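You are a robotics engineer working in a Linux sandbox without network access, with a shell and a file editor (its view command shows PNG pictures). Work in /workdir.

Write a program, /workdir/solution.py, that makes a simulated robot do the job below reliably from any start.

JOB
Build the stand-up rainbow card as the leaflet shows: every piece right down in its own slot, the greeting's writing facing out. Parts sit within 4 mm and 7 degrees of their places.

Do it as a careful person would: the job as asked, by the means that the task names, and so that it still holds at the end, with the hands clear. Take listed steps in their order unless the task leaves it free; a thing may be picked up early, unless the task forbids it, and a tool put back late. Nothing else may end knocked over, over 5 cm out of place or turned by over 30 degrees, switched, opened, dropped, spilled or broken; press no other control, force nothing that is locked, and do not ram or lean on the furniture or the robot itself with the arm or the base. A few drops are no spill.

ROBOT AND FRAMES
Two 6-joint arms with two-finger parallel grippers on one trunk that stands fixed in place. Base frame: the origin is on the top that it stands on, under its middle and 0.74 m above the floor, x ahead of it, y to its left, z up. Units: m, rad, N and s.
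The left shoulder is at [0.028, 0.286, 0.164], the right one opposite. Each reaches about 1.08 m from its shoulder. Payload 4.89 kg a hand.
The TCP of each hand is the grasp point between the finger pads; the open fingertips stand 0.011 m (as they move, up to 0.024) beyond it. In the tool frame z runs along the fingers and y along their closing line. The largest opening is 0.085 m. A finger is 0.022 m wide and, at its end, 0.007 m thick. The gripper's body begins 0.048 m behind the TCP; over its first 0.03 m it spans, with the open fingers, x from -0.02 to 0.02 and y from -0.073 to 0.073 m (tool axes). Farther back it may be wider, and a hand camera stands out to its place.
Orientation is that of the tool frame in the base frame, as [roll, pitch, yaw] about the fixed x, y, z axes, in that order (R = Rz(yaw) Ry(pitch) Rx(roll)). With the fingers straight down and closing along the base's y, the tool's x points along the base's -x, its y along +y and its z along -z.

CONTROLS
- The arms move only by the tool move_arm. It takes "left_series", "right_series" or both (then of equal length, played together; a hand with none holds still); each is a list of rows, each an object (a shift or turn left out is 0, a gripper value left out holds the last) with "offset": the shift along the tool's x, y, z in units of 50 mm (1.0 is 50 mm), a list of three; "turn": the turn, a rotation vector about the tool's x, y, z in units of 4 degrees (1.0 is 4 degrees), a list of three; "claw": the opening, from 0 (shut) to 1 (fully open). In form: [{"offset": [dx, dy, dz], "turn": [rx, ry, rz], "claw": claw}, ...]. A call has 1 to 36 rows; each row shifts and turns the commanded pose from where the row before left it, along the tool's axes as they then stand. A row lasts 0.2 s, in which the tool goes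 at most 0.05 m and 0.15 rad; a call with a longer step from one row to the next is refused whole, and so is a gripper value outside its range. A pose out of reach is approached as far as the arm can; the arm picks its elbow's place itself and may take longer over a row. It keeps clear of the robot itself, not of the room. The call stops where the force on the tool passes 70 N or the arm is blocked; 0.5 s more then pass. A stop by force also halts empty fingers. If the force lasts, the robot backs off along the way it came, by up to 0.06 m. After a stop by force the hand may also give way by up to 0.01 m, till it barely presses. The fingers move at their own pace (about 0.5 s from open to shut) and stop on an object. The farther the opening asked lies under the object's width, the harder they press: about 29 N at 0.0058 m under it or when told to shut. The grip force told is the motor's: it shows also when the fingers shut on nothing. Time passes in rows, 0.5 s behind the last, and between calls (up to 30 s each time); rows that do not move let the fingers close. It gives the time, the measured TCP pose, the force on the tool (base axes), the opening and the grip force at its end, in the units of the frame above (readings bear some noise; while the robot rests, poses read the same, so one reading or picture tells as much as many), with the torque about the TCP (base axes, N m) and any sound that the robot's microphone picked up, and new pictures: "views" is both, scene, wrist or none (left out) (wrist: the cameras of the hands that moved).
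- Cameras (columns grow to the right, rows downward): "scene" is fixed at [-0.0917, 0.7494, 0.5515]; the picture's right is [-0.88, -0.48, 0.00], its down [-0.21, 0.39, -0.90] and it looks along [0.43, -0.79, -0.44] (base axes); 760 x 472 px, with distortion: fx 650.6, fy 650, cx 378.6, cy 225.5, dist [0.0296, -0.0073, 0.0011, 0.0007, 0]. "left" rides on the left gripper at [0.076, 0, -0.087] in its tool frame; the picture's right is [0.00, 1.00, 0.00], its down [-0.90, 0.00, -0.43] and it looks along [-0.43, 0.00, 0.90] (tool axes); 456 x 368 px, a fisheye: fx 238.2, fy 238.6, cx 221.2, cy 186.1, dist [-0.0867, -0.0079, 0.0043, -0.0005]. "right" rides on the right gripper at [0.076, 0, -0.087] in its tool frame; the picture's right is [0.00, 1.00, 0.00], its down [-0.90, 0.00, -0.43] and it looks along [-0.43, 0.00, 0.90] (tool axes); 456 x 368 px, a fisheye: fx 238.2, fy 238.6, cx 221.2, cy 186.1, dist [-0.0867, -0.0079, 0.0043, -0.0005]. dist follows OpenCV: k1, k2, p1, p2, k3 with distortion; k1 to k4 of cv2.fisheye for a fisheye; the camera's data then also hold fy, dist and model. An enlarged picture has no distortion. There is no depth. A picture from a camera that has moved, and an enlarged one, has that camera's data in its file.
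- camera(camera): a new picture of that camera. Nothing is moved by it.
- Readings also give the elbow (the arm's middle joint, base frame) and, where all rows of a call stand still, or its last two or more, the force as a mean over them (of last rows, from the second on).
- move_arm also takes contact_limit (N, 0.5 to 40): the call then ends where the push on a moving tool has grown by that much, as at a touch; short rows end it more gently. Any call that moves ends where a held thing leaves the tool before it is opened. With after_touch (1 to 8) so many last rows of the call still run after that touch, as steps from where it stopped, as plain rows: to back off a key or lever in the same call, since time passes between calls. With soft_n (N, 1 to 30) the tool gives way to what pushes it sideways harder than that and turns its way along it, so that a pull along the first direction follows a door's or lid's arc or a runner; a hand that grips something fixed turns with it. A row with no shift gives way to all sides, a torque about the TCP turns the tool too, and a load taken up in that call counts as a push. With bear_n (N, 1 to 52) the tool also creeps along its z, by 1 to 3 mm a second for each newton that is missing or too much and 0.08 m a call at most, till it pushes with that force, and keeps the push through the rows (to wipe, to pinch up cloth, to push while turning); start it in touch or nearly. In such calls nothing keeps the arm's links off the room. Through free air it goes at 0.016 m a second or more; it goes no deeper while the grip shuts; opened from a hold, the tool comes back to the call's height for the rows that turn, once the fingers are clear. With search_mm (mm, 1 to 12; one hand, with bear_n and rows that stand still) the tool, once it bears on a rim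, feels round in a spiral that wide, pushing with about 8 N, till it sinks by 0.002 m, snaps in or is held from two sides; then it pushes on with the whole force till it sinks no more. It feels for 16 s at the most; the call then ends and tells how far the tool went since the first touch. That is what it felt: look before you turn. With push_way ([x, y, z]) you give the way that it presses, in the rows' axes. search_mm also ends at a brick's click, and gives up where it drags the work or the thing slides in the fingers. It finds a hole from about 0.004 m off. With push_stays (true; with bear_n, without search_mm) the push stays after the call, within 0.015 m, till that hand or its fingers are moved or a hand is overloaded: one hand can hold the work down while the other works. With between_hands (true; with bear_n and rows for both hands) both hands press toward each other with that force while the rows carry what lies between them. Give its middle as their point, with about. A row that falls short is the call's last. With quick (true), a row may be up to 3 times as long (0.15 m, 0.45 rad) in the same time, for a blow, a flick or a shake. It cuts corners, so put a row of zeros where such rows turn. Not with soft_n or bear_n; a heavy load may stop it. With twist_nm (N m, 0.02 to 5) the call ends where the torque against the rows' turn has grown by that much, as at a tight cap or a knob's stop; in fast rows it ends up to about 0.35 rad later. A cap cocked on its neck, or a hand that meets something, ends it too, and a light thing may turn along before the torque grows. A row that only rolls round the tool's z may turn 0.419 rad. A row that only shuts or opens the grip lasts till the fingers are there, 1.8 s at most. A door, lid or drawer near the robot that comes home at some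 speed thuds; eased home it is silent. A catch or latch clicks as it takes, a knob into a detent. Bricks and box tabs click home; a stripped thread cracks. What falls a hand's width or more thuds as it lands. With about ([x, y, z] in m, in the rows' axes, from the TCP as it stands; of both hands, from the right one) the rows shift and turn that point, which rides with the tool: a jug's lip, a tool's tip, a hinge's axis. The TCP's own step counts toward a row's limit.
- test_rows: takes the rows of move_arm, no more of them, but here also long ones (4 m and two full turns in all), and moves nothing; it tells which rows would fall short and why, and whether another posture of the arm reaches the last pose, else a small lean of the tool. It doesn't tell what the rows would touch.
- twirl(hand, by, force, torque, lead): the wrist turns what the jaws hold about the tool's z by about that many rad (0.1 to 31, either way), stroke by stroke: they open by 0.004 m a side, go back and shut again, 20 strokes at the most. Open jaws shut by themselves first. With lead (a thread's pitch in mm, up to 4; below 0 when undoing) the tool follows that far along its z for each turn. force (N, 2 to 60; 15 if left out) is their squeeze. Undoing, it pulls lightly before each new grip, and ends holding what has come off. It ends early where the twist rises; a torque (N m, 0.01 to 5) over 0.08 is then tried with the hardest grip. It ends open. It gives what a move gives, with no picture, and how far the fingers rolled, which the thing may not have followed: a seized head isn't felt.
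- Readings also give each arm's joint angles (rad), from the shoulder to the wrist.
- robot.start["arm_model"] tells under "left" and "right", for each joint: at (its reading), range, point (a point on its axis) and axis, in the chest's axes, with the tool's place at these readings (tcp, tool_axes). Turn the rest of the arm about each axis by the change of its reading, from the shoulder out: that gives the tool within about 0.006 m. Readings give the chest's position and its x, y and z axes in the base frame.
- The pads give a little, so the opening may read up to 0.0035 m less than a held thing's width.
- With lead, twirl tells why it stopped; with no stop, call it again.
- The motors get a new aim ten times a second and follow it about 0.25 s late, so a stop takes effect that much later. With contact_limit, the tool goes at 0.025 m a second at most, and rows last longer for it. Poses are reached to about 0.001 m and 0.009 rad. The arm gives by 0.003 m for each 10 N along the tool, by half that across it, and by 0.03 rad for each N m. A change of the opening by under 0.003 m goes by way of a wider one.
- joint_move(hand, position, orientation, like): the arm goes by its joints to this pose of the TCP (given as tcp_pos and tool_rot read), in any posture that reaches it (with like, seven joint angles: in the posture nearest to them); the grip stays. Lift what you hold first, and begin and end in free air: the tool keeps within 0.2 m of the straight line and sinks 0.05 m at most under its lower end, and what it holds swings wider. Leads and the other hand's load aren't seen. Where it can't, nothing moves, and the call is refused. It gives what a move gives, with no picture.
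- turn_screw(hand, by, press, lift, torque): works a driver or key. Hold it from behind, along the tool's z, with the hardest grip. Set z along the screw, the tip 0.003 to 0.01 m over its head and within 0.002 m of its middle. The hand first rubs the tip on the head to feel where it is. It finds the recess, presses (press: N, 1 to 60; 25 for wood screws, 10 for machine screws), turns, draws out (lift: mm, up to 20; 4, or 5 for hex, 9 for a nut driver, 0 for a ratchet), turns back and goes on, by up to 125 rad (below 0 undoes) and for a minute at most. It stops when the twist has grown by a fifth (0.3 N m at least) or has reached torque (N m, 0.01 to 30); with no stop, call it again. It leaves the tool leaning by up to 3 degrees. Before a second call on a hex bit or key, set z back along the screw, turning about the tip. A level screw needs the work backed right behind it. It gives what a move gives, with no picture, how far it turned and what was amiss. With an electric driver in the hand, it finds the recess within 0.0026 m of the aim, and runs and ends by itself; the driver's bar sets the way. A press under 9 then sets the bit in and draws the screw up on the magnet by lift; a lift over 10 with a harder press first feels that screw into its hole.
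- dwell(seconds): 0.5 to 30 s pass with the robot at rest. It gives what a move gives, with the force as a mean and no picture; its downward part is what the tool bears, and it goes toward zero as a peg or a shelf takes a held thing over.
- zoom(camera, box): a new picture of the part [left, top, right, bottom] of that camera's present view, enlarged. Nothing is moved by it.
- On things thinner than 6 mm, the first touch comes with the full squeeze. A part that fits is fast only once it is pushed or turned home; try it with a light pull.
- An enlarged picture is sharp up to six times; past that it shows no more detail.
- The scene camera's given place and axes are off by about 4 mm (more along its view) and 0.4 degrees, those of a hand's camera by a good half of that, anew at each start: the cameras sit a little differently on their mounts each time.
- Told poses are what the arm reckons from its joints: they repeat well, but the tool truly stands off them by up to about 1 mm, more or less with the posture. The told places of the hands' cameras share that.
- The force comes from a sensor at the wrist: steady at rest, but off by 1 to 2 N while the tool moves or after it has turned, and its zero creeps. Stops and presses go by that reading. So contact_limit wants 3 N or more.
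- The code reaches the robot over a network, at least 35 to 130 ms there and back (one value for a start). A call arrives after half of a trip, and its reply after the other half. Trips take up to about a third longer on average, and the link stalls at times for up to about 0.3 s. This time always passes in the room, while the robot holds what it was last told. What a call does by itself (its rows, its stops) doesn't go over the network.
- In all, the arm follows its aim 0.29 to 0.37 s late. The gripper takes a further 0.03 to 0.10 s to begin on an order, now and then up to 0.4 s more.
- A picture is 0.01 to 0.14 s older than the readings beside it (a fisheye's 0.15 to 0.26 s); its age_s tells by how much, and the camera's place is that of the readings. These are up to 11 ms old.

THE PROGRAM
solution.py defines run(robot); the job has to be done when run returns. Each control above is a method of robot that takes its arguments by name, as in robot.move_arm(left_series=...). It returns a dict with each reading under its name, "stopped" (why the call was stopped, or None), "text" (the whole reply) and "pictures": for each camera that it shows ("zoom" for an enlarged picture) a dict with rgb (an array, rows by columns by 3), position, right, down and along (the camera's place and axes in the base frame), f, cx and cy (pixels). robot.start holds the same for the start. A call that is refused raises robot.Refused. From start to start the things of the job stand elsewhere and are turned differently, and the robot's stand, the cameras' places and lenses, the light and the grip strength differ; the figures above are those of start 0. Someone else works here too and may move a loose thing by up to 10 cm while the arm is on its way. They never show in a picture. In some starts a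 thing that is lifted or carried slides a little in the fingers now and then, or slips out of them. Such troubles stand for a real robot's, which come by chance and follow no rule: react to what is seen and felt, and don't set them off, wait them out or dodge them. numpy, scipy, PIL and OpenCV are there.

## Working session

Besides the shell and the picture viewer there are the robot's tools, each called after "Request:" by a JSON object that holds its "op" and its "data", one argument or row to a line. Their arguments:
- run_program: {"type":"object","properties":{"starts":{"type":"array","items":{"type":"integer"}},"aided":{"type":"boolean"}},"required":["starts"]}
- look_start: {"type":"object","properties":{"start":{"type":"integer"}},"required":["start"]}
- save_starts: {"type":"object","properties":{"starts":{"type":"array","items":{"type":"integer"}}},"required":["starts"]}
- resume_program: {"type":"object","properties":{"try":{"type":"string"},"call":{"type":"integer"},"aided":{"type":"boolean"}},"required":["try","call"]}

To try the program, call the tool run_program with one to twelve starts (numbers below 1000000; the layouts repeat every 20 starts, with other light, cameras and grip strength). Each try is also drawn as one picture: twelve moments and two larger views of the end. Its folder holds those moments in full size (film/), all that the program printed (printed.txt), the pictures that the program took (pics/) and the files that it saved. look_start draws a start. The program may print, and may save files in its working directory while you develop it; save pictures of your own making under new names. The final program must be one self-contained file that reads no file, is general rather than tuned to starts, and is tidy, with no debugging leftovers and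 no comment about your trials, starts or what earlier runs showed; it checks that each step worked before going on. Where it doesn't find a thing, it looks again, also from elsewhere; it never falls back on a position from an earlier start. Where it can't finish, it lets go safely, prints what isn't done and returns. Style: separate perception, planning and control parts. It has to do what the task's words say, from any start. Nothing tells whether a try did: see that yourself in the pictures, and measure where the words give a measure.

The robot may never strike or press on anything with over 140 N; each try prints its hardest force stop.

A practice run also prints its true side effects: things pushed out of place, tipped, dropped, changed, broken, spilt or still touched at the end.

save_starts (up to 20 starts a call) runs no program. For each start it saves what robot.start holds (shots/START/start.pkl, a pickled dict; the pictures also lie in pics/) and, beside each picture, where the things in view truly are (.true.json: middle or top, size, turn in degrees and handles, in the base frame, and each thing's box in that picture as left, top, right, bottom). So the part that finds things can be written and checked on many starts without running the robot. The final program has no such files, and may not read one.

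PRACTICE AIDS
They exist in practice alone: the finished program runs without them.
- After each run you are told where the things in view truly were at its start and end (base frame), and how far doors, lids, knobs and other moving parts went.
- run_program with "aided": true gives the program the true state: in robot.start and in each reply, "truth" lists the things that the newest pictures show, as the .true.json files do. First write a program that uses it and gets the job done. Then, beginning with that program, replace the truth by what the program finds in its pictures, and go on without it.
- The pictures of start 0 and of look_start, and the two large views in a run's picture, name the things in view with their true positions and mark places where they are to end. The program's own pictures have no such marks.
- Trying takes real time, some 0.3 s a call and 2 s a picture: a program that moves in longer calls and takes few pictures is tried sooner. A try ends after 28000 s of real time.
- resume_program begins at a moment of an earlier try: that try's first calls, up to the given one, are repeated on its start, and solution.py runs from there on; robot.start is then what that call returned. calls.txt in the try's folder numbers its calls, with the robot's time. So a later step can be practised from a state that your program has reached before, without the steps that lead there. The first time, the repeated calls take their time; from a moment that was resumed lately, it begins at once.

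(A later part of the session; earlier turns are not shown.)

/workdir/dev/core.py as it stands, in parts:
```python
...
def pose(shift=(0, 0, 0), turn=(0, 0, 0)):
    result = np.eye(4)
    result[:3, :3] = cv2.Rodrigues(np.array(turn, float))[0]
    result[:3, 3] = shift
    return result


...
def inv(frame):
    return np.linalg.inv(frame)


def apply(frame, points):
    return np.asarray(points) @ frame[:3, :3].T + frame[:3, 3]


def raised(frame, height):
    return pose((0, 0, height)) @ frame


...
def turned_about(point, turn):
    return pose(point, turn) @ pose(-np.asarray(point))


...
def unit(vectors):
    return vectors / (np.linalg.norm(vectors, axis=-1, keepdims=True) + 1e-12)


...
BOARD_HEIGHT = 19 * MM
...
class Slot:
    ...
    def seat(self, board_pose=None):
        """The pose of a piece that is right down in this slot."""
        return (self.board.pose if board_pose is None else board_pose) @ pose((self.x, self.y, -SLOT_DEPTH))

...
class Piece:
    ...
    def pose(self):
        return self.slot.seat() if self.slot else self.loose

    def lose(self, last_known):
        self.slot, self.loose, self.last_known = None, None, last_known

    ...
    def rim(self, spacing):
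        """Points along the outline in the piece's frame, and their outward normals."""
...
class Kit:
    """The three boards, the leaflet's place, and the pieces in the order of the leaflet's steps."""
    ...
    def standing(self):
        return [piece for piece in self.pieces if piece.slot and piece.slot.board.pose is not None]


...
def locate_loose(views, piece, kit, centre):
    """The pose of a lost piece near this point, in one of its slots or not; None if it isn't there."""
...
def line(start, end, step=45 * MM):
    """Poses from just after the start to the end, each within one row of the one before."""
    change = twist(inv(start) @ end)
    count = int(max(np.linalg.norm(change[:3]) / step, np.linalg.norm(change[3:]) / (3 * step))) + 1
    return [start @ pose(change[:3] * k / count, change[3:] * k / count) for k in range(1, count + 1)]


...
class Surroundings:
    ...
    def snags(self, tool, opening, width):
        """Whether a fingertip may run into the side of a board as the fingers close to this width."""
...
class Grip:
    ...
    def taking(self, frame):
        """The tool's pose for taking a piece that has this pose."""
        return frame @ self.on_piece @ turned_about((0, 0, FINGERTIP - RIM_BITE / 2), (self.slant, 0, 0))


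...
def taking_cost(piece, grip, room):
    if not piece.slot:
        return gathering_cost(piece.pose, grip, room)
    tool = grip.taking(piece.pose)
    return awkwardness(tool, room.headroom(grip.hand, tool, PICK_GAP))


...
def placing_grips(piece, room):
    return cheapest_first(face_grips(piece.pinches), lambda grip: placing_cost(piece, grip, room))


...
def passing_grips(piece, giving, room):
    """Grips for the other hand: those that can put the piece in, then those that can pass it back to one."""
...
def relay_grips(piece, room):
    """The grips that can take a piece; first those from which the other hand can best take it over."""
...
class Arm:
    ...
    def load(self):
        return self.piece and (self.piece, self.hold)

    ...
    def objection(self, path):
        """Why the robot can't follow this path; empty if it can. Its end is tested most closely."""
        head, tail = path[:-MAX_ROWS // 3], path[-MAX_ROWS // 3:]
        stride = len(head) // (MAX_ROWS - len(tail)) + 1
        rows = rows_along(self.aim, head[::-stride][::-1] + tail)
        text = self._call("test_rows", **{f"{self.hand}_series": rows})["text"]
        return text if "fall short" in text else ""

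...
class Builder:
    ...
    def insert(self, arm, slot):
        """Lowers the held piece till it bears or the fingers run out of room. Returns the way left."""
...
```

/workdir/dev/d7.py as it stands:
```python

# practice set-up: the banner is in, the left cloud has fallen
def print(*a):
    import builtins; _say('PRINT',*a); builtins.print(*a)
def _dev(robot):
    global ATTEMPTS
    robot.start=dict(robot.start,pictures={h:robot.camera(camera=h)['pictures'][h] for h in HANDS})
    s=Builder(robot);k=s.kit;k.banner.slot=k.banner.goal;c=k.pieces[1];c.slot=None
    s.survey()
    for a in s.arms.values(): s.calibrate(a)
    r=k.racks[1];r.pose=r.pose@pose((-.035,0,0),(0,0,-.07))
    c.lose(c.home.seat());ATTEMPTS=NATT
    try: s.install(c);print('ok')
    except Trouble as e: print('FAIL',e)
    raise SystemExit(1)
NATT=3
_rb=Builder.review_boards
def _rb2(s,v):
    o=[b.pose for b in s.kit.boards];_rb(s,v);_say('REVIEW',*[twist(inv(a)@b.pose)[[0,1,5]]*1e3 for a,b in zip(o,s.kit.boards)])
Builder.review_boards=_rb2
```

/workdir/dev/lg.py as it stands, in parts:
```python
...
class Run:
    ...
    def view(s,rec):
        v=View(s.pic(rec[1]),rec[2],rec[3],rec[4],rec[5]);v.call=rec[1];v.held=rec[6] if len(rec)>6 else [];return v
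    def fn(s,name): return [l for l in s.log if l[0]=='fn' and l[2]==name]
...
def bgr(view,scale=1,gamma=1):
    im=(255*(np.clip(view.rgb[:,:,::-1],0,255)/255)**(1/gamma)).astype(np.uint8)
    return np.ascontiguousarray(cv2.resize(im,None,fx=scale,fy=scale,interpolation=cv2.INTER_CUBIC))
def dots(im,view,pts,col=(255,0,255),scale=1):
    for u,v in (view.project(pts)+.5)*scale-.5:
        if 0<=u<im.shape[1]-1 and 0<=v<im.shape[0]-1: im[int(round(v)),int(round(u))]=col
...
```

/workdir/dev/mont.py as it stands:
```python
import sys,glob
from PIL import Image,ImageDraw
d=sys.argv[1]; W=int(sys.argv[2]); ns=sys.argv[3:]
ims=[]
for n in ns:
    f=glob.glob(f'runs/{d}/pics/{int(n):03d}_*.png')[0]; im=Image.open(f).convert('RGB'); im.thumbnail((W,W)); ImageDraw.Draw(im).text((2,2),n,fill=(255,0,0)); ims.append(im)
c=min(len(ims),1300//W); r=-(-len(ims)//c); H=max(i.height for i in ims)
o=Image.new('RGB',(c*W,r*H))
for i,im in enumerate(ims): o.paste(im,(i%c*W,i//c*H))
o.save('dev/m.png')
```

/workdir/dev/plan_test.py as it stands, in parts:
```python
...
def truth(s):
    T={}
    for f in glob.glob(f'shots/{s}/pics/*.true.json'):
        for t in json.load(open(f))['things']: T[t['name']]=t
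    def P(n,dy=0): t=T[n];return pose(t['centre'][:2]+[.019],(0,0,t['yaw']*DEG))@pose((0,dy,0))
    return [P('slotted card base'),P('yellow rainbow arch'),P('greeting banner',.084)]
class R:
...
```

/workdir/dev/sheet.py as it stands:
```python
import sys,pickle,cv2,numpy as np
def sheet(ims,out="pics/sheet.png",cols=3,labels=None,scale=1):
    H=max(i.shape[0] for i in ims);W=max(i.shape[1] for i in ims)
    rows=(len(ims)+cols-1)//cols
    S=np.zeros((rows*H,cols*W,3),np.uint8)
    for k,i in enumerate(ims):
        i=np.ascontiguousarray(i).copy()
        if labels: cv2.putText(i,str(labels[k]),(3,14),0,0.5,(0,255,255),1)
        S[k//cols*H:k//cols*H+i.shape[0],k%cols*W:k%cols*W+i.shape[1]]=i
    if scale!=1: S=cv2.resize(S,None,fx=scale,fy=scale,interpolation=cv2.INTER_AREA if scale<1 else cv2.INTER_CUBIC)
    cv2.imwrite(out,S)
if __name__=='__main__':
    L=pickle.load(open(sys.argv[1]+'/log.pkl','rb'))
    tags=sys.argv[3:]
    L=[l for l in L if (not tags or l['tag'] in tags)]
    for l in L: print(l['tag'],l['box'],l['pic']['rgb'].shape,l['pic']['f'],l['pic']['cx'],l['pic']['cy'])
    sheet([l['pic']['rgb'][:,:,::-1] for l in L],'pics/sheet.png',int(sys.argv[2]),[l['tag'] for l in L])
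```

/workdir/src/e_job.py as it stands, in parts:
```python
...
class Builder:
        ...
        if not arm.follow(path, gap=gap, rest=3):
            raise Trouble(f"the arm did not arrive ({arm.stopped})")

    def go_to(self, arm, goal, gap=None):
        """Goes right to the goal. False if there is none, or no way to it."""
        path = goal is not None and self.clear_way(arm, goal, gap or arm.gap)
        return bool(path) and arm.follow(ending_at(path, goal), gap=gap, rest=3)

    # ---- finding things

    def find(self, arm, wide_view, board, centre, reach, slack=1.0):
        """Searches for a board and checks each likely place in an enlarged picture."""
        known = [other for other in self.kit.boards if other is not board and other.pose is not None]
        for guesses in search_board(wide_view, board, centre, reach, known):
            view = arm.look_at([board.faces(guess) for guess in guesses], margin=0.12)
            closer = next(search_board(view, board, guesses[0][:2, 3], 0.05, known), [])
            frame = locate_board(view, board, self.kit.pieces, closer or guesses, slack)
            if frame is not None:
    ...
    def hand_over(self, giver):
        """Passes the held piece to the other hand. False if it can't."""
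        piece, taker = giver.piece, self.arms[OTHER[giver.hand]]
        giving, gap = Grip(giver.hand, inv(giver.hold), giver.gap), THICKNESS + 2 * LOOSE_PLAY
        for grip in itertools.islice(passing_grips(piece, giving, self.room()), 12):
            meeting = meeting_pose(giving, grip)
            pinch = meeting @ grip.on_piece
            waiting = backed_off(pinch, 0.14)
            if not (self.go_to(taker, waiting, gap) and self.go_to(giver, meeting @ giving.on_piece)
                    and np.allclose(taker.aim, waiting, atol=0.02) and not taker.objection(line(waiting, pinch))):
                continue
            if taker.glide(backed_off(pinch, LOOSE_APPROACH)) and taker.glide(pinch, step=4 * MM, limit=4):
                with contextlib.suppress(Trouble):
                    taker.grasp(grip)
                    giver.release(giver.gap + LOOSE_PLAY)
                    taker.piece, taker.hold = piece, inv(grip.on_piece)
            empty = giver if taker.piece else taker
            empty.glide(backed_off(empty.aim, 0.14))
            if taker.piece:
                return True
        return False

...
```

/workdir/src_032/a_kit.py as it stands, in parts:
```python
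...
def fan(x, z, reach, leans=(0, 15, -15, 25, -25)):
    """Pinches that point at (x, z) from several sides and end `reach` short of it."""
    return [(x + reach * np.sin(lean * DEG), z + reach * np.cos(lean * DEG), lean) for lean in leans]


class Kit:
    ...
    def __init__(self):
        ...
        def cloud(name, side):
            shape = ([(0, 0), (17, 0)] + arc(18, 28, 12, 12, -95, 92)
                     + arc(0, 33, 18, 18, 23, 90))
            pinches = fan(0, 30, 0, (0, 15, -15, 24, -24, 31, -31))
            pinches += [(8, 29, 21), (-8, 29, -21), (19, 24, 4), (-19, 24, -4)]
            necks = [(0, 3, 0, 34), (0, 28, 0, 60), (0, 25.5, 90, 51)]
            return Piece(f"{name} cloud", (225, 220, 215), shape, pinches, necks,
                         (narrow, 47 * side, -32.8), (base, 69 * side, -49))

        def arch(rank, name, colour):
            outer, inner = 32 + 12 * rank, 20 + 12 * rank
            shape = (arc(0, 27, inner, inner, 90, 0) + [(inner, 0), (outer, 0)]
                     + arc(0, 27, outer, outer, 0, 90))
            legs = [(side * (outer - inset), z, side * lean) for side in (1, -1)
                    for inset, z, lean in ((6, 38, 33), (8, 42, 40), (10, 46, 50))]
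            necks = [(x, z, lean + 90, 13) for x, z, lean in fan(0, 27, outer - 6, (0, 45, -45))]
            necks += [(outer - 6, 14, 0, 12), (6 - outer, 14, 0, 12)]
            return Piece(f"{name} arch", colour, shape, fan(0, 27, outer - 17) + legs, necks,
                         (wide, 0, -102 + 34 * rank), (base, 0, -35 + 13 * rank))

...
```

Request:
{"op": "resume_program", "data": {
  "try": "034_start30349",
  "call": 78
}}

```text
start 30349: the program crashed; ended at 287 s after 98 calls; force stops 0; side effects: none; picture: runs/040_start30349/film.png
truly, at the start (base frame, m): slotted card base middle [0.372, -0.032, 0.01], turned 95.0 degrees; greeting banner middle [0.269, -0.258, 0.024], turned -87.0 degrees; paper cloud middle [0.318, -0.208, 0.03], turned -87.0 degrees; paper cloud middle [0.324, -0.302, 0.03], turned -87.0 degrees; purple rainbow arch middle [0.239, 0.217, 0.034], turned -82.0 degrees; blue rainbow arch middle [0.272, 0.221, 0.04], turned -82.0 degrees; green rainbow arch middle [0.306, 0.226, 0.046], turned -82.0 degrees; yellow rainbow arch middle [0.34, 0.231, 0.052], turned -82.0 degrees; orange rainbow arch middle [0.373, 0.236, 0.058], turned -82.0 degrees; red rainbow arch middle [0.407, 0.241, 0.064], turned -82.0 degrees; pink paper balloon middle [0.375, -0.21, 0.071], turned -87.0 degrees; teal paper balloon middle [0.379, -0.294, 0.083], turned -87.0 degrees; purple paper balloon middle [0.439, -0.288, 0.086], turned -87.0 degrees; paper sun middle [0.434, -0.208, 0.083], turned -87.0 degrees; sky panel middle [0.439, 0.246, 0.09], turned -82.0 degrees; rainbow card leaflet middle [0.607, -0.015, 0.133], turned -89.0 degrees
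truly, at the end (base frame, m): slotted card base middle [0.371, -0.032, 0.01], turned 95.0 degrees; greeting banner middle [0.434, -0.026, 0.024], turned 95.0 degrees; paper cloud middle [0.426, -0.097, 0.03], turned 95.0 degrees; paper cloud middle [0.324, -0.302, 0.03], turned -86.0 degrees; purple rainbow arch middle [0.239, 0.217, 0.034], turned -82.0 degrees; blue rainbow arch middle [0.272, 0.221, 0.04], turned -82.0 degrees; green rainbow arch middle [0.306, 0.226, 0.046], turned -82.0 degrees; yellow rainbow arch middle [0.34, 0.231, 0.052], turned -82.0 degrees; orange rainbow arch middle [0.373, 0.236, 0.058], turned -82.0 degrees; red rainbow arch middle [0.407, 0.241, 0.064], turned -82.0 degrees; pink paper balloon middle [0.376, -0.21, 0.071], turned -86.0 degrees; teal paper balloon middle [0.381, -0.294, 0.083], turned -86.0 degrees; purple paper balloon middle [0.441, -0.288, 0.086], turned -86.0 degrees; paper sun middle [0.436, -0.208, 0.083], turned -86.0 degrees; sky panel middle [0.439, 0.246, 0.09], turned -82.0 degrees; rainbow card leaflet middle [0.607, -0.015, 0.133], turned -89.0 degrees
ok
```

Request:
{"op": "resume_program", "data": {
  "try": "034_start30349",
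  "call": 101
}}

```text
start 30349: the program crashed; ended at 405 s after 141 calls; force stops 0; side effects: none; picture: runs/041_start30349/film.png
truly, at the start (base frame, m): slotted card base middle [0.372, -0.032, 0.01], turned 95.0 degrees; greeting banner middle [0.269, -0.258, 0.024], turned -87.0 degrees; paper cloud middle [0.318, -0.208, 0.03], turned -87.0 degrees; paper cloud middle [0.324, -0.302, 0.03], turned -87.0 degrees; purple rainbow arch middle [0.239, 0.217, 0.034], turned -82.0 degrees; blue rainbow arch middle [0.272, 0.221, 0.04], turned -82.0 degrees; green rainbow arch middle [0.306, 0.226, 0.046], turned -82.0 degrees; yellow rainbow arch middle [0.34, 0.231, 0.052], turned -82.0 degrees; orange rainbow arch middle [0.373, 0.236, 0.058], turned -82.0 degrees; red rainbow arch middle [0.407, 0.241, 0.064], turned -82.0 degrees; pink paper balloon middle [0.375, -0.21, 0.071], turned -87.0 degrees; teal paper balloon middle [0.379, -0.294, 0.083], turned -87.0 degrees; purple paper balloon middle [0.439, -0.288, 0.086], turned -87.0 degrees; paper sun middle [0.434, -0.208, 0.083], turned -87.0 degrees; sky panel middle [0.439, 0.246, 0.09], turned -82.0 degrees; rainbow card leaflet middle [0.607, -0.015, 0.133], turned -89.0 degrees
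truly, at the end (base frame, m): slotted card base middle [0.372, -0.032, 0.01], turned 95.0 degrees; greeting banner middle [0.434, -0.027, 0.024], turned 95.0 degrees; paper cloud middle [0.365, 0.092, 0.013], turned 41.0 degrees; paper cloud middle [0.323, -0.318, 0.03], turned -84.0 degrees; purple rainbow arch middle [0.239, 0.217, 0.034], turned -82.0 degrees; blue rainbow arch middle [0.272, 0.221, 0.04], turned -82.0 degrees; green rainbow arch middle [0.306, 0.226, 0.046], turned -82.0 degrees; yellow rainbow arch middle [0.34, 0.231, 0.052], turned -82.0 degrees; orange rainbow arch middle [0.373, 0.236, 0.058], turned -82.0 degrees; red rainbow arch middle [0.407, 0.241, 0.064], turned -82.0 degrees; pink paper balloon middle [0.369, -0.223, 0.071], turned -83.0 degrees; teal paper balloon middle [0.379, -0.307, 0.083], turned -83.0 degrees; purple paper balloon middle [0.438, -0.298, 0.086], turned -83.0 degrees; paper sun middle [0.431, -0.219, 0.083], turned -83.0 degrees; sky panel middle [0.439, 0.246, 0.09], turned -82.0 degrees; wide drying rack middle [0.339, 0.231, 0.01], turned -82.0 degrees
The left cloud: it could not be passed to the other hand.
The left cloud: it slipped out of the fingers.
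The left cloud: no hand can take it there.
FAIL the left cloud could not be put in
```

Request:
{"op": "resume_program", "data": {
  "try": "034_start30349",
  "call": 126
}}

```text
start 30349: the program crashed; ended at 397 s after 105 calls; force stops 0; side effects: none; picture: runs/042_start30349/film.png
truly, at the start (base frame, m): slotted card base middle [0.372, -0.032, 0.01], turned 95.0 degrees; greeting banner middle [0.269, -0.258, 0.024], turned -87.0 degrees; paper cloud middle [0.318, -0.208, 0.03], turned -87.0 degrees; paper cloud middle [0.324, -0.302, 0.03], turned -87.0 degrees; purple rainbow arch middle [0.239, 0.217, 0.034], turned -82.0 degrees; blue rainbow arch middle [0.272, 0.221, 0.04], turned -82.0 degrees; green rainbow arch middle [0.306, 0.226, 0.046], turned -82.0 degrees; yellow rainbow arch middle [0.34, 0.231, 0.052], turned -82.0 degrees; orange rainbow arch middle [0.373, 0.236, 0.058], turned -82.0 degrees; red rainbow arch middle [0.407, 0.241, 0.064], turned -82.0 degrees; pink paper balloon middle [0.375, -0.21, 0.071], turned -87.0 degrees; teal paper balloon middle [0.379, -0.294, 0.083], turned -87.0 degrees; purple paper balloon middle [0.439, -0.288, 0.086], turned -87.0 degrees; paper sun middle [0.434, -0.208, 0.083], turned -87.0 degrees; sky panel middle [0.439, 0.246, 0.09], turned -82.0 degrees; rainbow card leaflet middle [0.607, -0.015, 0.133], turned -89.0 degrees
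truly, at the end (base frame, m): slotted card base middle [0.372, -0.032, 0.01], turned 95.0 degrees; greeting banner middle [0.434, -0.027, 0.024], turned 95.0 degrees; paper cloud middle [0.426, -0.097, 0.03], turned 95.0 degrees; paper cloud middle [0.324, -0.341, 0.03], turned -82.0 degrees; purple rainbow arch middle [0.239, 0.217, 0.034], turned -82.0 degrees; blue rainbow arch middle [0.272, 0.221, 0.04], turned -82.0 degrees; green rainbow arch middle [0.306, 0.226, 0.046], turned -82.0 degrees; yellow rainbow arch middle [0.34, 0.231, 0.052], turned -82.0 degrees; orange rainbow arch middle [0.373, 0.236, 0.058], turned -82.0 degrees; red rainbow arch middle [0.407, 0.241, 0.064], turned -82.0 degrees; pink paper balloon middle [0.369, -0.245, 0.071], turned -82.0 degrees; teal paper balloon middle [0.38, -0.328, 0.083], turned -82.0 degrees; purple paper balloon middle [0.439, -0.318, 0.086], turned -82.0 degrees; paper sun middle [0.429, -0.239, 0.083], turned -83.0 degrees; sky panel middle [0.439, 0.246, 0.09], turned -82.0 degrees; rainbow card leaflet middle [0.607, -0.015, 0.133], turned -89.0 degrees
ok
```

```bash
cd /workdir; for r in 040 041 042; do echo == $r; grep "REVIEW\|choose_grip\|locate_loose\|PRINT\|Error" runs/${r}_start30349/trace.txt | cut -c1-150; done
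```

```text
== 040
[46 188.9] REVIEW [ 0.  0. -0.] [-2.4  -1.25  0.44] [32.15  2.69 68.5 ]
[55 204.8]   locate_loose left cloud -> [  321.13  -197.61    23.91  1045.85 -1424.95 -1407.79] cpu 1.7
[56 204.8]   choose_grip left cloud -> (Grip(right x-0 side1.0 lean70 w34 z1 s0.0), False) cpu 1.1
[98 287.0] PRINT ok
== 041
[47 235.9] REVIEW [0. 0. 0.] [-2.17 -2.2  -0.58] [33.26  2.26 69.74]
[56 252.7]   locate_loose left cloud -> [  314.55  -208.66    23.03  1028.83 -1461.97 -1438.13] cpu 1.7
[59 259.0]   choose_grip left cloud -> (Grip(left x-3 side-1.0 lean0 w51 z26 s0.0), False) cpu 1.1
[72 285.3] PRINT The left cloud: it could not be passed to the other hand.
[88 307.1] REVIEW [0. 0. 0.] [ 0.  0. -0.] [-2.35 -1.77 22.89]
[97 323.4]   locate_loose left cloud -> [  126.13  -186.15     3.85  1198.5  -1203.87 -1207.85] cpu 1.7
[100 333.0]   choose_grip left cloud -> (Grip(left x-0 side1.0 lean90 w34 z3 s0.0), False) cpu 1.8
[123 381.6] PRINT The left cloud: it slipped out of the fingers.
[132 390.7] REVIEW [0. 0. 0.] [ 0.  0. -0.] [ 0.  0. -0.]
[141 405.1]   locate_loose left cloud -> [ 348.26  110.25    8.28 1140.91  586.7   495.78] cpu 1.7
[141 405.1] ! choose_grip Trouble('no hand can take it there')
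[141 405.1] PRINT The left cloud: no hand can take it there.
[141 405.1] PRINT FAIL the left cloud could not be put in
== 042
[47 285.6] REVIEW [0. 0. 0.] [-1.89 -1.99 -0.33] [33.17  2.38 68.48]
[56 302.2]   locate_loose left cloud -> [  304.05  -196.54    17.28   882.67 -1587.76 -1008.13] cpu 1.6
[57 302.2]   choose_grip left cloud -> (Grip(right x-0 side1.0 lean90 w34 z3 s0.0), False) cpu 1.8
[105 397.3] PRINT ok
```

```bash
cd /workdir; n=$(ls runs/041_start30349/pics/*zoom.png | tail -3 | xargs -n1 basename | cut -c1-3); python3 dev/mont.py 041_start30349 430 $n; sed -n '/\[59 /,/\[72 /p' runs/041_start30349/trace.txt | cut -c1-140 | tail -14
```

```text
[59 259.0]   choose_grip left cloud -> (Grip(left x-3 side-1.0 lean0 w51 z26 s0.0), False) cpu 1.1
[59 259.0] > pick  left cloud Grip(left x-3 side-1.0 lean0 w51 z26 s0.0)
[61 265.2]    move l 25  [ 288.5 -208.7   78. ] F [4.44, -0.62, -3.16] gap 0.0651 0.1 
[62 267.5]    move l 8 4 [ 291.9 -199.5   51.1] F [-0.3, -0.4, 0.2] gap 0.0651 0.0 
[63 270.5]    move l 12 4 [ 293.1 -195.6   38.8] F [-0.4, 1.59, 2.24] gap 0.0651 0.1 
[64 272.0]    move l 3  [ 293.7 -196.4   41.8] F [0.36, -0.35, 7.47] gap 0.0508 21.4 
[65 274.1]    move l 7 8 [ 293.3 -194.5   62.8] F [0.0, 0.4, -0.1] gap 0.0508 21.8 
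[66 275.4]    move l 1 4 [ 293.3 -194.6   62.8] F [-0.04, 0.04, -0.08] gap 0.0508 21.4 
[66 275.4]   pick left cloud -> left cpu 0.4
[66 275.4] > hand_over  left
[68 278.9]    move r 12  [ 359.8 -116.3  514.1] F [2.31, -4.68, 2.44] gap 0.0308 0.1 
[70 281.3]    move r 8  [ 438.2 -350.5  420.3] F [0.8, -3.4, 3.1] gap 0.0308 0.1 
[72 285.3]    move l 16  [361.7  22.1 390.1] F [-0.85, -2.6, 3.66] gap 0.0508 21.7 
```

View /workdir/dev/m.png

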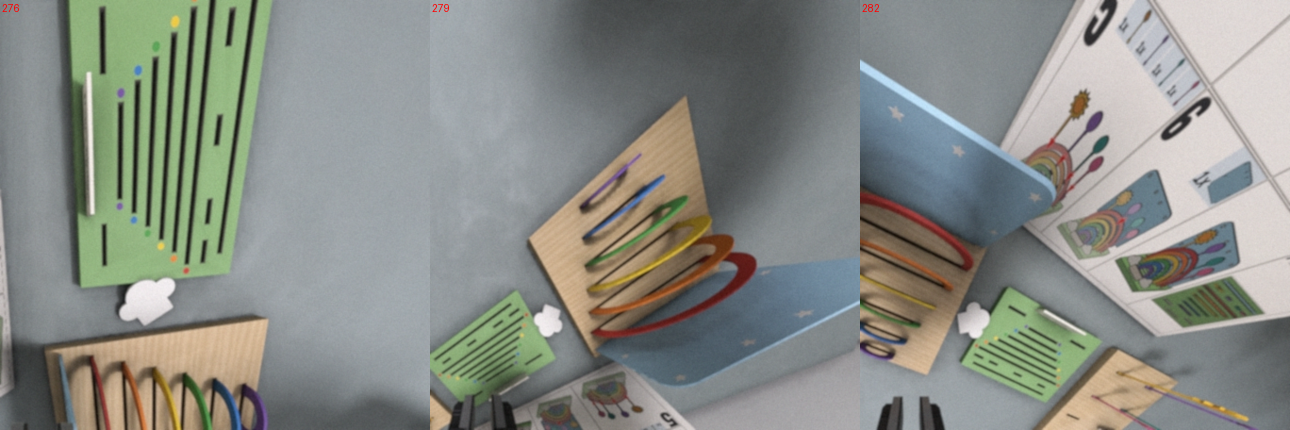

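```bash
cd /workdir && nproc; cat > dev/t_fall.py <<'E'
import os; os.environ['OMP_NUM_THREADS']=os.environ['OPENBLAS_NUM_THREADS']='1'
from plan_test import *
from scipy.optimize import linprog
def scene(seed):
    rng=np.random.default_rng(seed);k=int(rng.integers(20));b=Builder(R(k));K=b.kit;i=seed%13
    for bd,f in zip(K.boards,truth(k)): bd.pose=f
    K.leaflet=pose(np.mean([apply(r.pose,(0,r.size[1]/2,-BOARD_HEIGHT)) for r in K.racks],axis=0)+(.04,0,0))
    for p in K.pieces[:i]: p.slot=p.goal
    p=K.pieces[i];p.lose(p.home.seat())
    st=cKDTree(np.vstack([apply(q.pose,q.points) for q in K.standing()]))
    for _ in range(200):
        u=rng.uniform();c=u*p.home.seat()[:2,3]+(1-u)*p.goal.seat()[:2,3]+rng.normal(0,.05,2)
        F=pose((*c,0),(0,0,rng.uniform(0,7)))@pose(turn=(np.pi/2,0,0))@pose(-p.points.mean(axis=0))
        for _ in range(2):
            P=apply(F,p.points);h=np.zeros(len(P))
            for bd in K.boards: h[np.all(np.abs(apply(inv(bd.pose),P)[:,:2])<bd.size/2,axis=1)]=BOARD_HEIGHT
            m=P.mean(axis=0);x=linprog((1,0,0),-np.c_[np.ones(len(P)),P[:,:2]-m[:2]],-(h+.0015-P[:,2]),bounds=[(None,None),(-1,1),(-1,1)]).x
            s=np.hypot(*x[1:]);F=raised(turned_about(m,unit(np.array([x[2],-x[1],0]))*np.arctan(s))@F,x[0])
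        P=apply(F,p.points)
        if st.query(P)[0].min()>.005 and P[:,0].max()<K.leaflet[0,3] and P[:,0].min()>.05: p.loose=F;return b,p
    return b,None
def one(seed):
    b,p=scene(seed)
    if p is None: return None
    room=b.room(p);pl=placing_grips(p,room)
    gs=relay_grips(p,room)
    if not gs: return seed,p.name,'none'
    g=gs[0]
    if not next(passing_grips(p,g,room),None): return seed,p.name,'nopass'
    return seed,p.name,'snag' if room.snags(g.taking(p.pose),g.opening,g.span) else 'ok'
if __name__=='__main__':
    from multiprocessing import Pool;from collections import Counter
    o=[x for x in Pool().map(one,range(13*int(sys.argv[1])),1) if x];pickle.dump(o,open('dev/fall.pkl','wb'))
    for n in dict.fromkeys(x[1] for x in o): print(n,dict(Counter(x[2] for x in o if x[1]==n)))
    print(Counter(x[2] for x in o))
E
time timeout 570 python3 dev/t_fall.py 24
```

```text
2
greeting banner {'ok': 24}
left cloud {'ok': 20, 'none': 3, 'nopass': 1}
right cloud {'none': 2, 'ok': 18, 'snag': 1, 'nopass': 3}
purple arch {'ok': 24}
blue arch {'ok': 22, 'none': 2}
green arch {'ok': 24}
yellow arch {'ok': 24}
orange arch {'ok': 24}
red arch {'ok': 24}
sun {'none': 1, 'ok': 23}
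purple balloon {'ok': 24}
teal balloon {'ok': 24}
pink balloon {'ok': 24}
Counter({'ok': 299, 'none': 8, 'nopass': 4, 'snag': 1})
real	6m33.611s
user	13m1.333s
sys	0m0.232s
```

```bash
cd /workdir && cp dev/fall.pkl dev/fall0.pkl && python3 - <<'E'
def rep(f,a,b):
    s=open(f).read(); assert s.count(a)==1,(f,a,s.count(a)); open(f,'w').write(s.replace(a,b))
K='src/a_kit.py';J='src/e_job.py'
rep(K,'''            necks = [(0, 3, 0, 34), (0, 28, 0, 60), (0, 25.5, 90, 51)]
''','''            necks = [(0, 3, 0, 34), (0, 28, 0, 60), (0, 25.5, 90, 51)]
            necks += [(side * x, z, side * turn, width) for side in (1, -1)
                      for x, z, turn, width in ((5, 18, -39, 57), (4.5, 24.5, 63, 55))]
''')
rep(K,"fan(0, 27, outer - 6, (0, 45, -45))]","fan(0, 27, outer - 6, range(-75, 76, 25))]")
rep(J,'''            if not (self.go_to(taker, waiting, gap) and self.go_to(giver, meeting @ giving.on_piece)
                    and np.allclose(taker.aim, waiting, atol=0.02) and not taker.objection(line(waiting, pinch))):
                continue
''','''            if (not self.meet((taker, waiting, gap), (giver, meeting @ giving.on_piece, None))
                    or taker.objection(line(waiting, pinch))):
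                continue
''')
rep(J,'''    # ---- finding things
''','''    def meet(self, first, second):
        """Takes both arms to their places, each given as for go_to. The first comes back if it has to make way."""
        def is_there(arm, goal, _):
            return np.allclose(arm.aim, goal, atol=0.02)

        return (self.go_to(*first) and self.go_to(*second)
                and (is_there(*first) or self.go_to(*first)) and is_there(*second))

    # ---- finding things
''')
E
./mk.sh dev/d7.py
cat > dev/t_fall2.py <<'E'
from t_fall import *
def det(seed):
    b,p=scene(seed);room=b.room(p);t=time.time();gs=relay_grips(p,room);t=time.time()-t;pl=placing_grips(p,room)
    return f"{seed} {p.name} tilt{np.degrees(np.arccos(abs(p.pose[2,1]))):.0f} z{apply(p.pose,p.points)[:,2].mean()*1e3:.0f} n{len(gs)} pl{len(pl)}{''.join(sorted({g.hand[0] for g in pl}))} t{t:.1f} "+' '.join(f"{g.hand[0]}w{g.width*1e3:.0f}c{taking_cost(p,g,room):.0f}{'P' if next(passing_grips(p,g,room),None) else '-'}" for g in gs[:8])
if __name__=='__main__':
    from multiprocessing import Pool
    print(*Pool().map(det,[x[0] for x in pickle.load(open('dev/fall0.pkl','rb')) if x[2]!='ok'],1),sep='\n')
E
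timeout 570 python3 dev/t_fall2.py
```

```text
2 right cloud tilt0 z20 n0 pl40lr t0.5 
9 sun tilt0 z20 n0 pl15lr t0.3 
79 left cloud tilt0 z2 n0 pl24lr t0.5 
95 blue arch tilt0 z20 n0 pl37lr t0.8 
157 left cloud tilt38 z19 n23 pl38lr t1.0 lw60c2- rw60c2- lw60c2- rw60c2- lw60c5- rw60c5- lw60c5- rw60c5-
158 right cloud tilt26 z12 n2 pl38lr t0.7 lw34c20P lw34c23P
184 right cloud tilt0 z20 n0 pl38lr t0.5 
238 blue arch tilt0 z20 n0 pl30lr t0.6 
249 right cloud tilt0 z20 n8 pl40lr t0.6 lw51c2- lw55c2- lw51c5- lw55c5- lw51c21P lw51c21P lw51c24P lw51c24P
261 left cloud tilt29 z15 n0 pl22lr t0.5 
275 right cloud tilt0 z20 n2 pl40lr t0.5 lw51c2- lw51c4-
287 left cloud tilt23 z11 n24 pl40lr t1.0 lw57c4P rw57c4P lw57c0- rw57c0- lw57c0- rw57c0- lw57c1- lw57c1-
301 right cloud tilt0 z20 n4 pl40lr t0.6 lw51c2- lw51c2- lw51c5- lw51c5-
```

```bash
cd /workdir && python3 - <<'E'
def rep(f,a,b):
    s=open(f).read(); assert s.count(a)==1,(f,a,s.count(a)); open(f,'w').write(s.replace(a,b))
K='src/a_kit.py'
rep(K,"fan(0, 27, outer - 6, range(-75, 76, 25))]","fan(0, 27, outer - 6, (0, 45, -45))]")
rep(K,"[(side * x, z, side * turn, width) for side in (1, -1)","[(sign * x, z, sign * turn, width) for sign in (1, -1)")
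E
./mk.sh dev/d7.py; timeout 550 python3 dev/t_snag.py; tail -2 runs/041_start30349/calls.txt
```

```text
37 max t 7.1
037_start30349 52 left cloud [('r w34 x-0 z1 s0.0 p14', 1.7), ('l w57 x-7 z15 s0.0 p14', 2.8)]
037_start30349 75 left cloud [('r w34 x-0 z1 s0.0 p14', 2.3), ('l w57 x-7 z15 s0.0 p14', 3.0)]
039_start30349 95 left cloud [('l w3 x-36 z16 s-0.6 p14', 2.1), ('r w57 x7 z15 s0.0 p14', 3.1)]
040_start30349 55 left cloud [('r w34 x-0 z1 s0.0 p14', 2.0), ('l w57 x-7 z15 s0.0 p14', 2.5)]
041_start30349 56 left cloud [('r w34 x-0 z1 s0.0 p14', 1.6), ('l w57 x-7 z15 s0.0 p14', 2.1)]
041_start30349 141 left cloud [(None, 0.6), ('l w57 x7 z15 s0.0 p14', 1.2)]
241 405.1 s move_arm
242 405.2 s zoom
```

Request:
{"op": "resume_program", "data": {
  "try": "041_start30349",
  "call": 242
}}

```text
start 30349: the program crashed; ended at 856 s after 273 calls; force stops 0; side effects: none; picture: runs/043_start30349/film.png
truly, at the start (base frame, m): slotted card base middle [0.372, -0.032, 0.01], turned 95.0 degrees; greeting banner middle [0.269, -0.258, 0.024], turned -87.0 degrees; paper cloud middle [0.318, -0.208, 0.03], turned -87.0 degrees; paper cloud middle [0.324, -0.302, 0.03], turned -87.0 degrees; purple rainbow arch middle [0.239, 0.217, 0.034], turned -82.0 degrees; blue rainbow arch middle [0.272, 0.221, 0.04], turned -82.0 degrees; green rainbow arch middle [0.306, 0.226, 0.046], turned -82.0 degrees; yellow rainbow arch middle [0.34, 0.231, 0.052], turned -82.0 degrees; orange rainbow arch middle [0.373, 0.236, 0.058], turned -82.0 degrees; red rainbow arch middle [0.407, 0.241, 0.064], turned -82.0 degrees; pink paper balloon middle [0.375, -0.21, 0.071], turned -87.0 degrees; teal paper balloon middle [0.379, -0.294, 0.083], turned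 -87.0 degrees; purple paper balloon middle [0.439, -0.288, 0.086], turned -87.0 degrees; paper sun middle [0.434, -0.208, 0.083], turned -87.0 degrees; sky panel middle [0.439, 0.246, 0.09], turned -82.0 degrees; rainbow card leaflet middle [0.607, -0.015, 0.133], turned -89.0 degrees
truly, at the end (base frame, m): slotted card base middle [0.372, -0.032, 0.01], turned 95.0 degrees; greeting banner middle [0.434, -0.027, 0.024], turned 95.0 degrees; paper cloud middle [0.48, 0.342, 0.002], turned -158.0 degrees; paper cloud middle [0.323, -0.318, 0.03], turned -84.0 degrees; purple rainbow arch middle [0.239, 0.217, 0.034], turned -82.0 degrees; blue rainbow arch middle [0.272, 0.221, 0.04], turned -82.0 degrees; green rainbow arch middle [0.306, 0.226, 0.046], turned -82.0 degrees; yellow rainbow arch middle [0.34, 0.231, 0.052], turned -82.0 degrees; orange rainbow arch middle [0.373, 0.236, 0.058], turned -82.0 degrees; red rainbow arch middle [0.407, 0.241, 0.064], turned -82.0 degrees; pink paper balloon middle [0.369, -0.223, 0.071], turned -83.0 degrees; teal paper balloon middle [0.379, -0.307, 0.083], turned -83.0 degrees; purple paper balloon middle [0.438, -0.298, 0.086], turned -83.0 degrees; paper sun middle [0.431, -0.219, 0.083], turned -83.0 degrees; sky panel middle [0.439, 0.246, 0.09], turned -82.0 degrees; narrow drying rack middle [0.35, -0.268, 0.01], turned -83.0 degrees
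The left cloud: no hand can take it there.
The left cloud: the fingers did not close on it.
The left cloud: the fingers did not close on it.
FAIL the left cloud could not be put in
```

Request:
{"op": "resume_program", "data": {
  "try": "034_start30349",
  "call": 101
}}

```text
start 30349: the program crashed; ended at 380 s after 122 calls; force stops 0; side effects: none; picture: runs/044_start30349/film.png
truly, at the start (base frame, m): slotted card base middle [0.372, -0.032, 0.01], turned 95.0 degrees; greeting banner middle [0.269, -0.258, 0.024], turned -87.0 degrees; paper cloud middle [0.318, -0.208, 0.03], turned -87.0 degrees; paper cloud middle [0.324, -0.302, 0.03], turned -87.0 degrees; purple rainbow arch middle [0.239, 0.217, 0.034], turned -82.0 degrees; blue rainbow arch middle [0.272, 0.221, 0.04], turned -82.0 degrees; green rainbow arch middle [0.306, 0.226, 0.046], turned -82.0 degrees; yellow rainbow arch middle [0.34, 0.231, 0.052], turned -82.0 degrees; orange rainbow arch middle [0.373, 0.236, 0.058], turned -82.0 degrees; red rainbow arch middle [0.407, 0.241, 0.064], turned -82.0 degrees; pink paper balloon middle [0.375, -0.21, 0.071], turned -87.0 degrees; teal paper balloon middle [0.379, -0.294, 0.083], turned -87.0 degrees; purple paper balloon middle [0.439, -0.288, 0.086], turned -87.0 degrees; paper sun middle [0.434, -0.208, 0.083], turned -87.0 degrees; sky panel middle [0.439, 0.246, 0.09], turned -82.0 degrees; rainbow card leaflet middle [0.607, -0.015, 0.133], turned -89.0 degrees
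truly, at the end (base frame, m): slotted card base middle [0.372, -0.032, 0.01], turned 95.0 degrees; greeting banner middle [0.434, -0.027, 0.024], turned 95.0 degrees; paper cloud middle [0.427, -0.097, 0.03], turned 95.0 degrees; paper cloud middle [0.331, -0.326, 0.03], turned -85.0 degrees; purple rainbow arch middle [0.239, 0.217, 0.034], turned -82.0 degrees; blue rainbow arch middle [0.272, 0.221, 0.04], turned -82.0 degrees; green rainbow arch middle [0.306, 0.226, 0.046], turned -82.0 degrees; yellow rainbow arch middle [0.34, 0.231, 0.052], turned -82.0 degrees; orange rainbow arch middle [0.373, 0.236, 0.058], turned -82.0 degrees; red rainbow arch middle [0.407, 0.241, 0.064], turned -82.0 degrees; pink paper balloon middle [0.378, -0.231, 0.071], turned -85.0 degrees; teal paper balloon middle [0.388, -0.315, 0.083], turned -85.0 degrees; purple paper balloon middle [0.448, -0.307, 0.086], turned -85.0 degrees; paper sun middle [0.439, -0.228, 0.083], turned -85.0 degrees; sky panel middle [0.439, 0.246, 0.09], turned -82.0 degrees; rainbow card leaflet middle [0.607, -0.015, 0.133], turned -89.0 degrees
The left cloud: the fingers did not close on it.
ok
```

Request:
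{"op": "resume_program", "data": {
  "try": "034_start30349",
  "call": 78
}}

```text
start 30349: the program crashed; ended at 331 s after 125 calls; force stops 0; side effects: none; picture: runs/045_start30349/film.png
truly, at the start (base frame, m): slotted card base middle [0.372, -0.032, 0.01], turned 95.0 degrees; greeting banner middle [0.269, -0.258, 0.024], turned -87.0 degrees; paper cloud middle [0.318, -0.208, 0.03], turned -87.0 degrees; paper cloud middle [0.324, -0.302, 0.03], turned -87.0 degrees; purple rainbow arch middle [0.239, 0.217, 0.034], turned -82.0 degrees; blue rainbow arch middle [0.272, 0.221, 0.04], turned -82.0 degrees; green rainbow arch middle [0.306, 0.226, 0.046], turned -82.0 degrees; yellow rainbow arch middle [0.34, 0.231, 0.052], turned -82.0 degrees; orange rainbow arch middle [0.373, 0.236, 0.058], turned -82.0 degrees; red rainbow arch middle [0.407, 0.241, 0.064], turned -82.0 degrees; pink paper balloon middle [0.375, -0.21, 0.071], turned -87.0 degrees; teal paper balloon middle [0.379, -0.294, 0.083], turned -87.0 degrees; purple paper balloon middle [0.439, -0.288, 0.086], turned -87.0 degrees; paper sun middle [0.434, -0.208, 0.083], turned -87.0 degrees; sky panel middle [0.439, 0.246, 0.09], turned -82.0 degrees; rainbow card leaflet middle [0.607, -0.015, 0.133], turned -89.0 degrees
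truly, at the end (base frame, m): slotted card base middle [0.372, -0.032, 0.01], turned 95.0 degrees; greeting banner middle [0.434, -0.027, 0.024], turned 95.0 degrees; paper cloud middle [0.426, -0.096, 0.03], turned 95.0 degrees; paper cloud middle [0.321, -0.324, 0.03], turned -85.0 degrees; purple rainbow arch middle [0.239, 0.217, 0.034], turned -82.0 degrees; blue rainbow arch middle [0.272, 0.221, 0.04], turned -82.0 degrees; green rainbow arch middle [0.306, 0.226, 0.046], turned -82.0 degrees; yellow rainbow arch middle [0.34, 0.231, 0.052], turned -82.0 degrees; orange rainbow arch middle [0.373, 0.236, 0.058], turned -82.0 degrees; red rainbow arch middle [0.407, 0.241, 0.064], turned -82.0 degrees; pink paper balloon middle [0.371, -0.23, 0.071], turned -85.0 degrees; teal paper balloon middle [0.376, -0.314, 0.083], turned -85.0 degrees; purple paper balloon middle [0.438, -0.307, 0.086], turned -85.0 degrees; paper sun middle [0.432, -0.227, 0.083], turned -85.0 degrees; sky panel middle [0.439, 0.246, 0.09], turned -82.0 degrees; rainbow card leaflet middle [0.607, -0.015, 0.133], turned -89.0 degrees
The left cloud: the fingers did not close on it.
ok
```

```bash
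cd /workdir; for r in 043 044 045; do echo == $r; grep "choose_grip\|hand_over ->\|locate_held\|PRINT\|Error" runs/${r}_start30349/trace.txt | cut -c1-130; grep -m1 face_on runs/${r}_start30349/trace.txt; done
```

```text
== 043
[138 627.8] ! choose_grip Trouble('no hand can take it there')
[138 627.8] PRINT The left cloud: no hand can take it there.
[161 664.4]   choose_grip left cloud -> (Grip(right x-0 side1.0 lean70 w34 z1 s0.0), False) cpu 2.0
[168 686.3] PRINT The left cloud: the fingers did not close on it.
[264 835.7]   choose_grip left cloud -> (Grip(left x27 side1.0 lean90 w3 z6 s-0.6), False) cpu 1.0
[273 856.0] PRINT The left cloud: the fingers did not close on it.
[273 856.0] PRINT FAIL the left cloud could not be put in
== 044
[59 259.6]   choose_grip left cloud -> (Grip(left x-7 side-1.0 lean47 w57 z15 s0.0), False) cpu 1.5
[65 281.2] PRINT The left cloud: the fingers did not close on it.
[84 306.4]   choose_grip left cloud -> (Grip(right x-0 side1.0 lean90 w34 z3 s0.0), False) cpu 2.3
[101 346.2]   hand_over -> True cpu 0.4
[106 351.3]   locate_held left cloud -> [    1.31    -0.      60.02 -3141.59     0.      -3.36] cpu 1.6
[122 380.4] PRINT ok
[106 351.3]   face_on [ 1.31 -0.   -6.02 -0.    2.14 -0.  ] 0.6875
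== 045
[56 203.4]   choose_grip left cloud -> (Grip(right x-0 side1.0 lean70 w34 z1 s0.0), False) cpu 1.4
[63 226.5] PRINT The left cloud: the fingers did not close on it.
[84 257.9]   choose_grip left cloud -> (Grip(left x-7 side-1.0 lean47 w57 z15 s0.0), False) cpu 1.6
[105 297.2]   hand_over -> True cpu 0.4
[110 302.9]   locate_held left cloud -> [  -1.46   -0.     55.28    0.   2815.04    0.  ] cpu 1.6
[125 330.6] PRINT ok
[110 302.9]   face_on [-1.85  0.   -0.73  0.   39.97 -0.  ] 0.8271604938271605
```

```bash
cd /workdir && f(){ grep -v "fit_board\|overlap\|colour_patches" runs/$1_start30349/trace.txt | awk -F'[][ ]' -v a=$2 -v b=$3 '$2>=a && $2<=b' | cut -c1-135; }; echo 043; head -3 runs/043_start30349/trace.txt | cut -c1-120; grep "locate_loose" runs/043_start30349/trace.txt | grep -v None | cut -c1-110; grep -c "locate_loose.*None" runs/043_start30349/trace.txt; f 043 164 168; echo 044; grep -m1 REVIEW runs/044_start30349/trace.txt; grep -m1 locate_loose runs/044_start30349/trace.txt; f 044 62 64; echo 045; grep -m1 REVIEW runs/045_start30349/trace.txt; grep -m1 locate_loose runs/045_start30349/trace.txt; f 045 60 62; n=$(grep "locate_loose" runs/043_start30349/trace.txt | grep -v None | awk -F'[][ ]' '{print $2}'); python3 - $n <<'E'
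import sys;sys.path.insert(0,'dev')
from lg import *
r=Run('43:30349');ims=[]
for l in r.fn('locate_loose'):
    if l[5] is None: continue
    v=r.view(l[3][0][0]);im=bgr(v);p=Kit().pieces[1];dots(im,v,apply(l[5],p.rim(.001)[0]),(0,0,255));ims.append(cv2.resize(im,(400,400)))
cv2.imwrite('dev/m.png',np.hstack(ims))
E
```

```text
043
[2 0] > survey 
[3 407.3]    move l 26  [400.6 219.7 420.7] F [-6.0, 1.41, 1.53] gap 0.0119 0.0 
[4 412.8]    move r 24  [ 401.8 -220.7  420. ] F [0.21, 2.43, -1.61] gap 0.0119 0.1 
[126 601.8]   locate_loose left cloud -> [ -30.34  -59.9    15.91 1517.14 -925.08 -279.86] cpu 1.5
[138 627.8]   locate_loose left cloud -> [ -26.65  -63.91   11.67 1544.55 -941.99 -555.04] cpu 1.5
[158 655.0]   locate_loose left cloud -> [  30.61 -334.81   98.09  854.38 -491.81  507.75] cpu 1.2
[252 812.5]   locate_loose left cloud -> [  -32.63   -60.47    23.49  1572.21 -1096.27  -197.01] cpu 1.8
[263 835.7]   locate_loose left cloud -> [  -33.13   -61.31    23.9   1630.66 -1139.17  -236.73] cpu 1.8
6
[164 677.5]    move r 21  [  -5.5 -313.6  136.6] F [-0.95, 3.49, -2.11] gap 0.0481 0.1 
[165 679.8]    move r 8 4 [  12.5 -320.5  115.8] F [0.0, 0.1, 0.0] gap 0.0481 0.1 
[166 682.9]    move r 12 4 [  16.5 -321.7  111. ] F [0.08, 0.43, -0.28] gap 0.0481 0.1 
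[167 684.6]    move r 3  [  16.5 -321.7  111. ] F [0.41, 0.51, -0.36] gap 0.0 16.4 
[168 686.3]    move r 3  [  16.5 -321.7  111. ] F [0.37, 0.45, -0.36] gap 0.0483 0.0 
[168 686.3] ! pick Trouble('the fingers did not close on it')
[168 686.3] PRINT The left cloud: the fingers did not close on it.
[168 686.3] > find_fallen  left cloud
044
[47 235.4] REVIEW [-0. -0.  0.] [-1.47 -2.29  4.07] [33.26  2.6  71.52]
[56 252.6]   locate_loose left cloud -> [  314.46  -208.85    23.73  1044.31 -1467.7  -1433.65] cpu 2.1
[62 269.3]    move l 8 4 [ 300.1 -198.    50.7] F [-0.2, -0.2, -0.1] gap 0.0713 0.1 
[63 272.4]    move l 12 4 [ 304.5 -195.9   37.1] F [-0.36, 0.55, -0.09] gap 0.0713 0.0 
[64 278.5]    move l 3  [ 304.6 -196.7   45.1] F [-1.52, 5.05, 16.29] gap 0.0 11.9 
045
[46 187.6] REVIEW [ 0.  0. -0.] [-2.16 -1.21  2.33] [32.06  3.05 67.61]
[55 203.4]   locate_loose left cloud -> [  320.88  -198.14    23.5  -1349.98  -968.7    999.47] cpu 1.6
[60 219.2]    move r 8 4 [ 317.7 -195.9   52.3] F [-0.2, 0.7, 0.5] gap 0.0481 0.0 
[61 221.7]    move r 12 4 [ 321.7 -197.    42.7] F [0.7, -0.8, 0.6] gap 0.0481 0.2 stopped in row 10 (right hand): TOUCH
[62 224.3]    move r 8  [ 322.2 -196.3   44.6] F [0.77, 0.28, 4.33] gap 0.0 17.5 
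```

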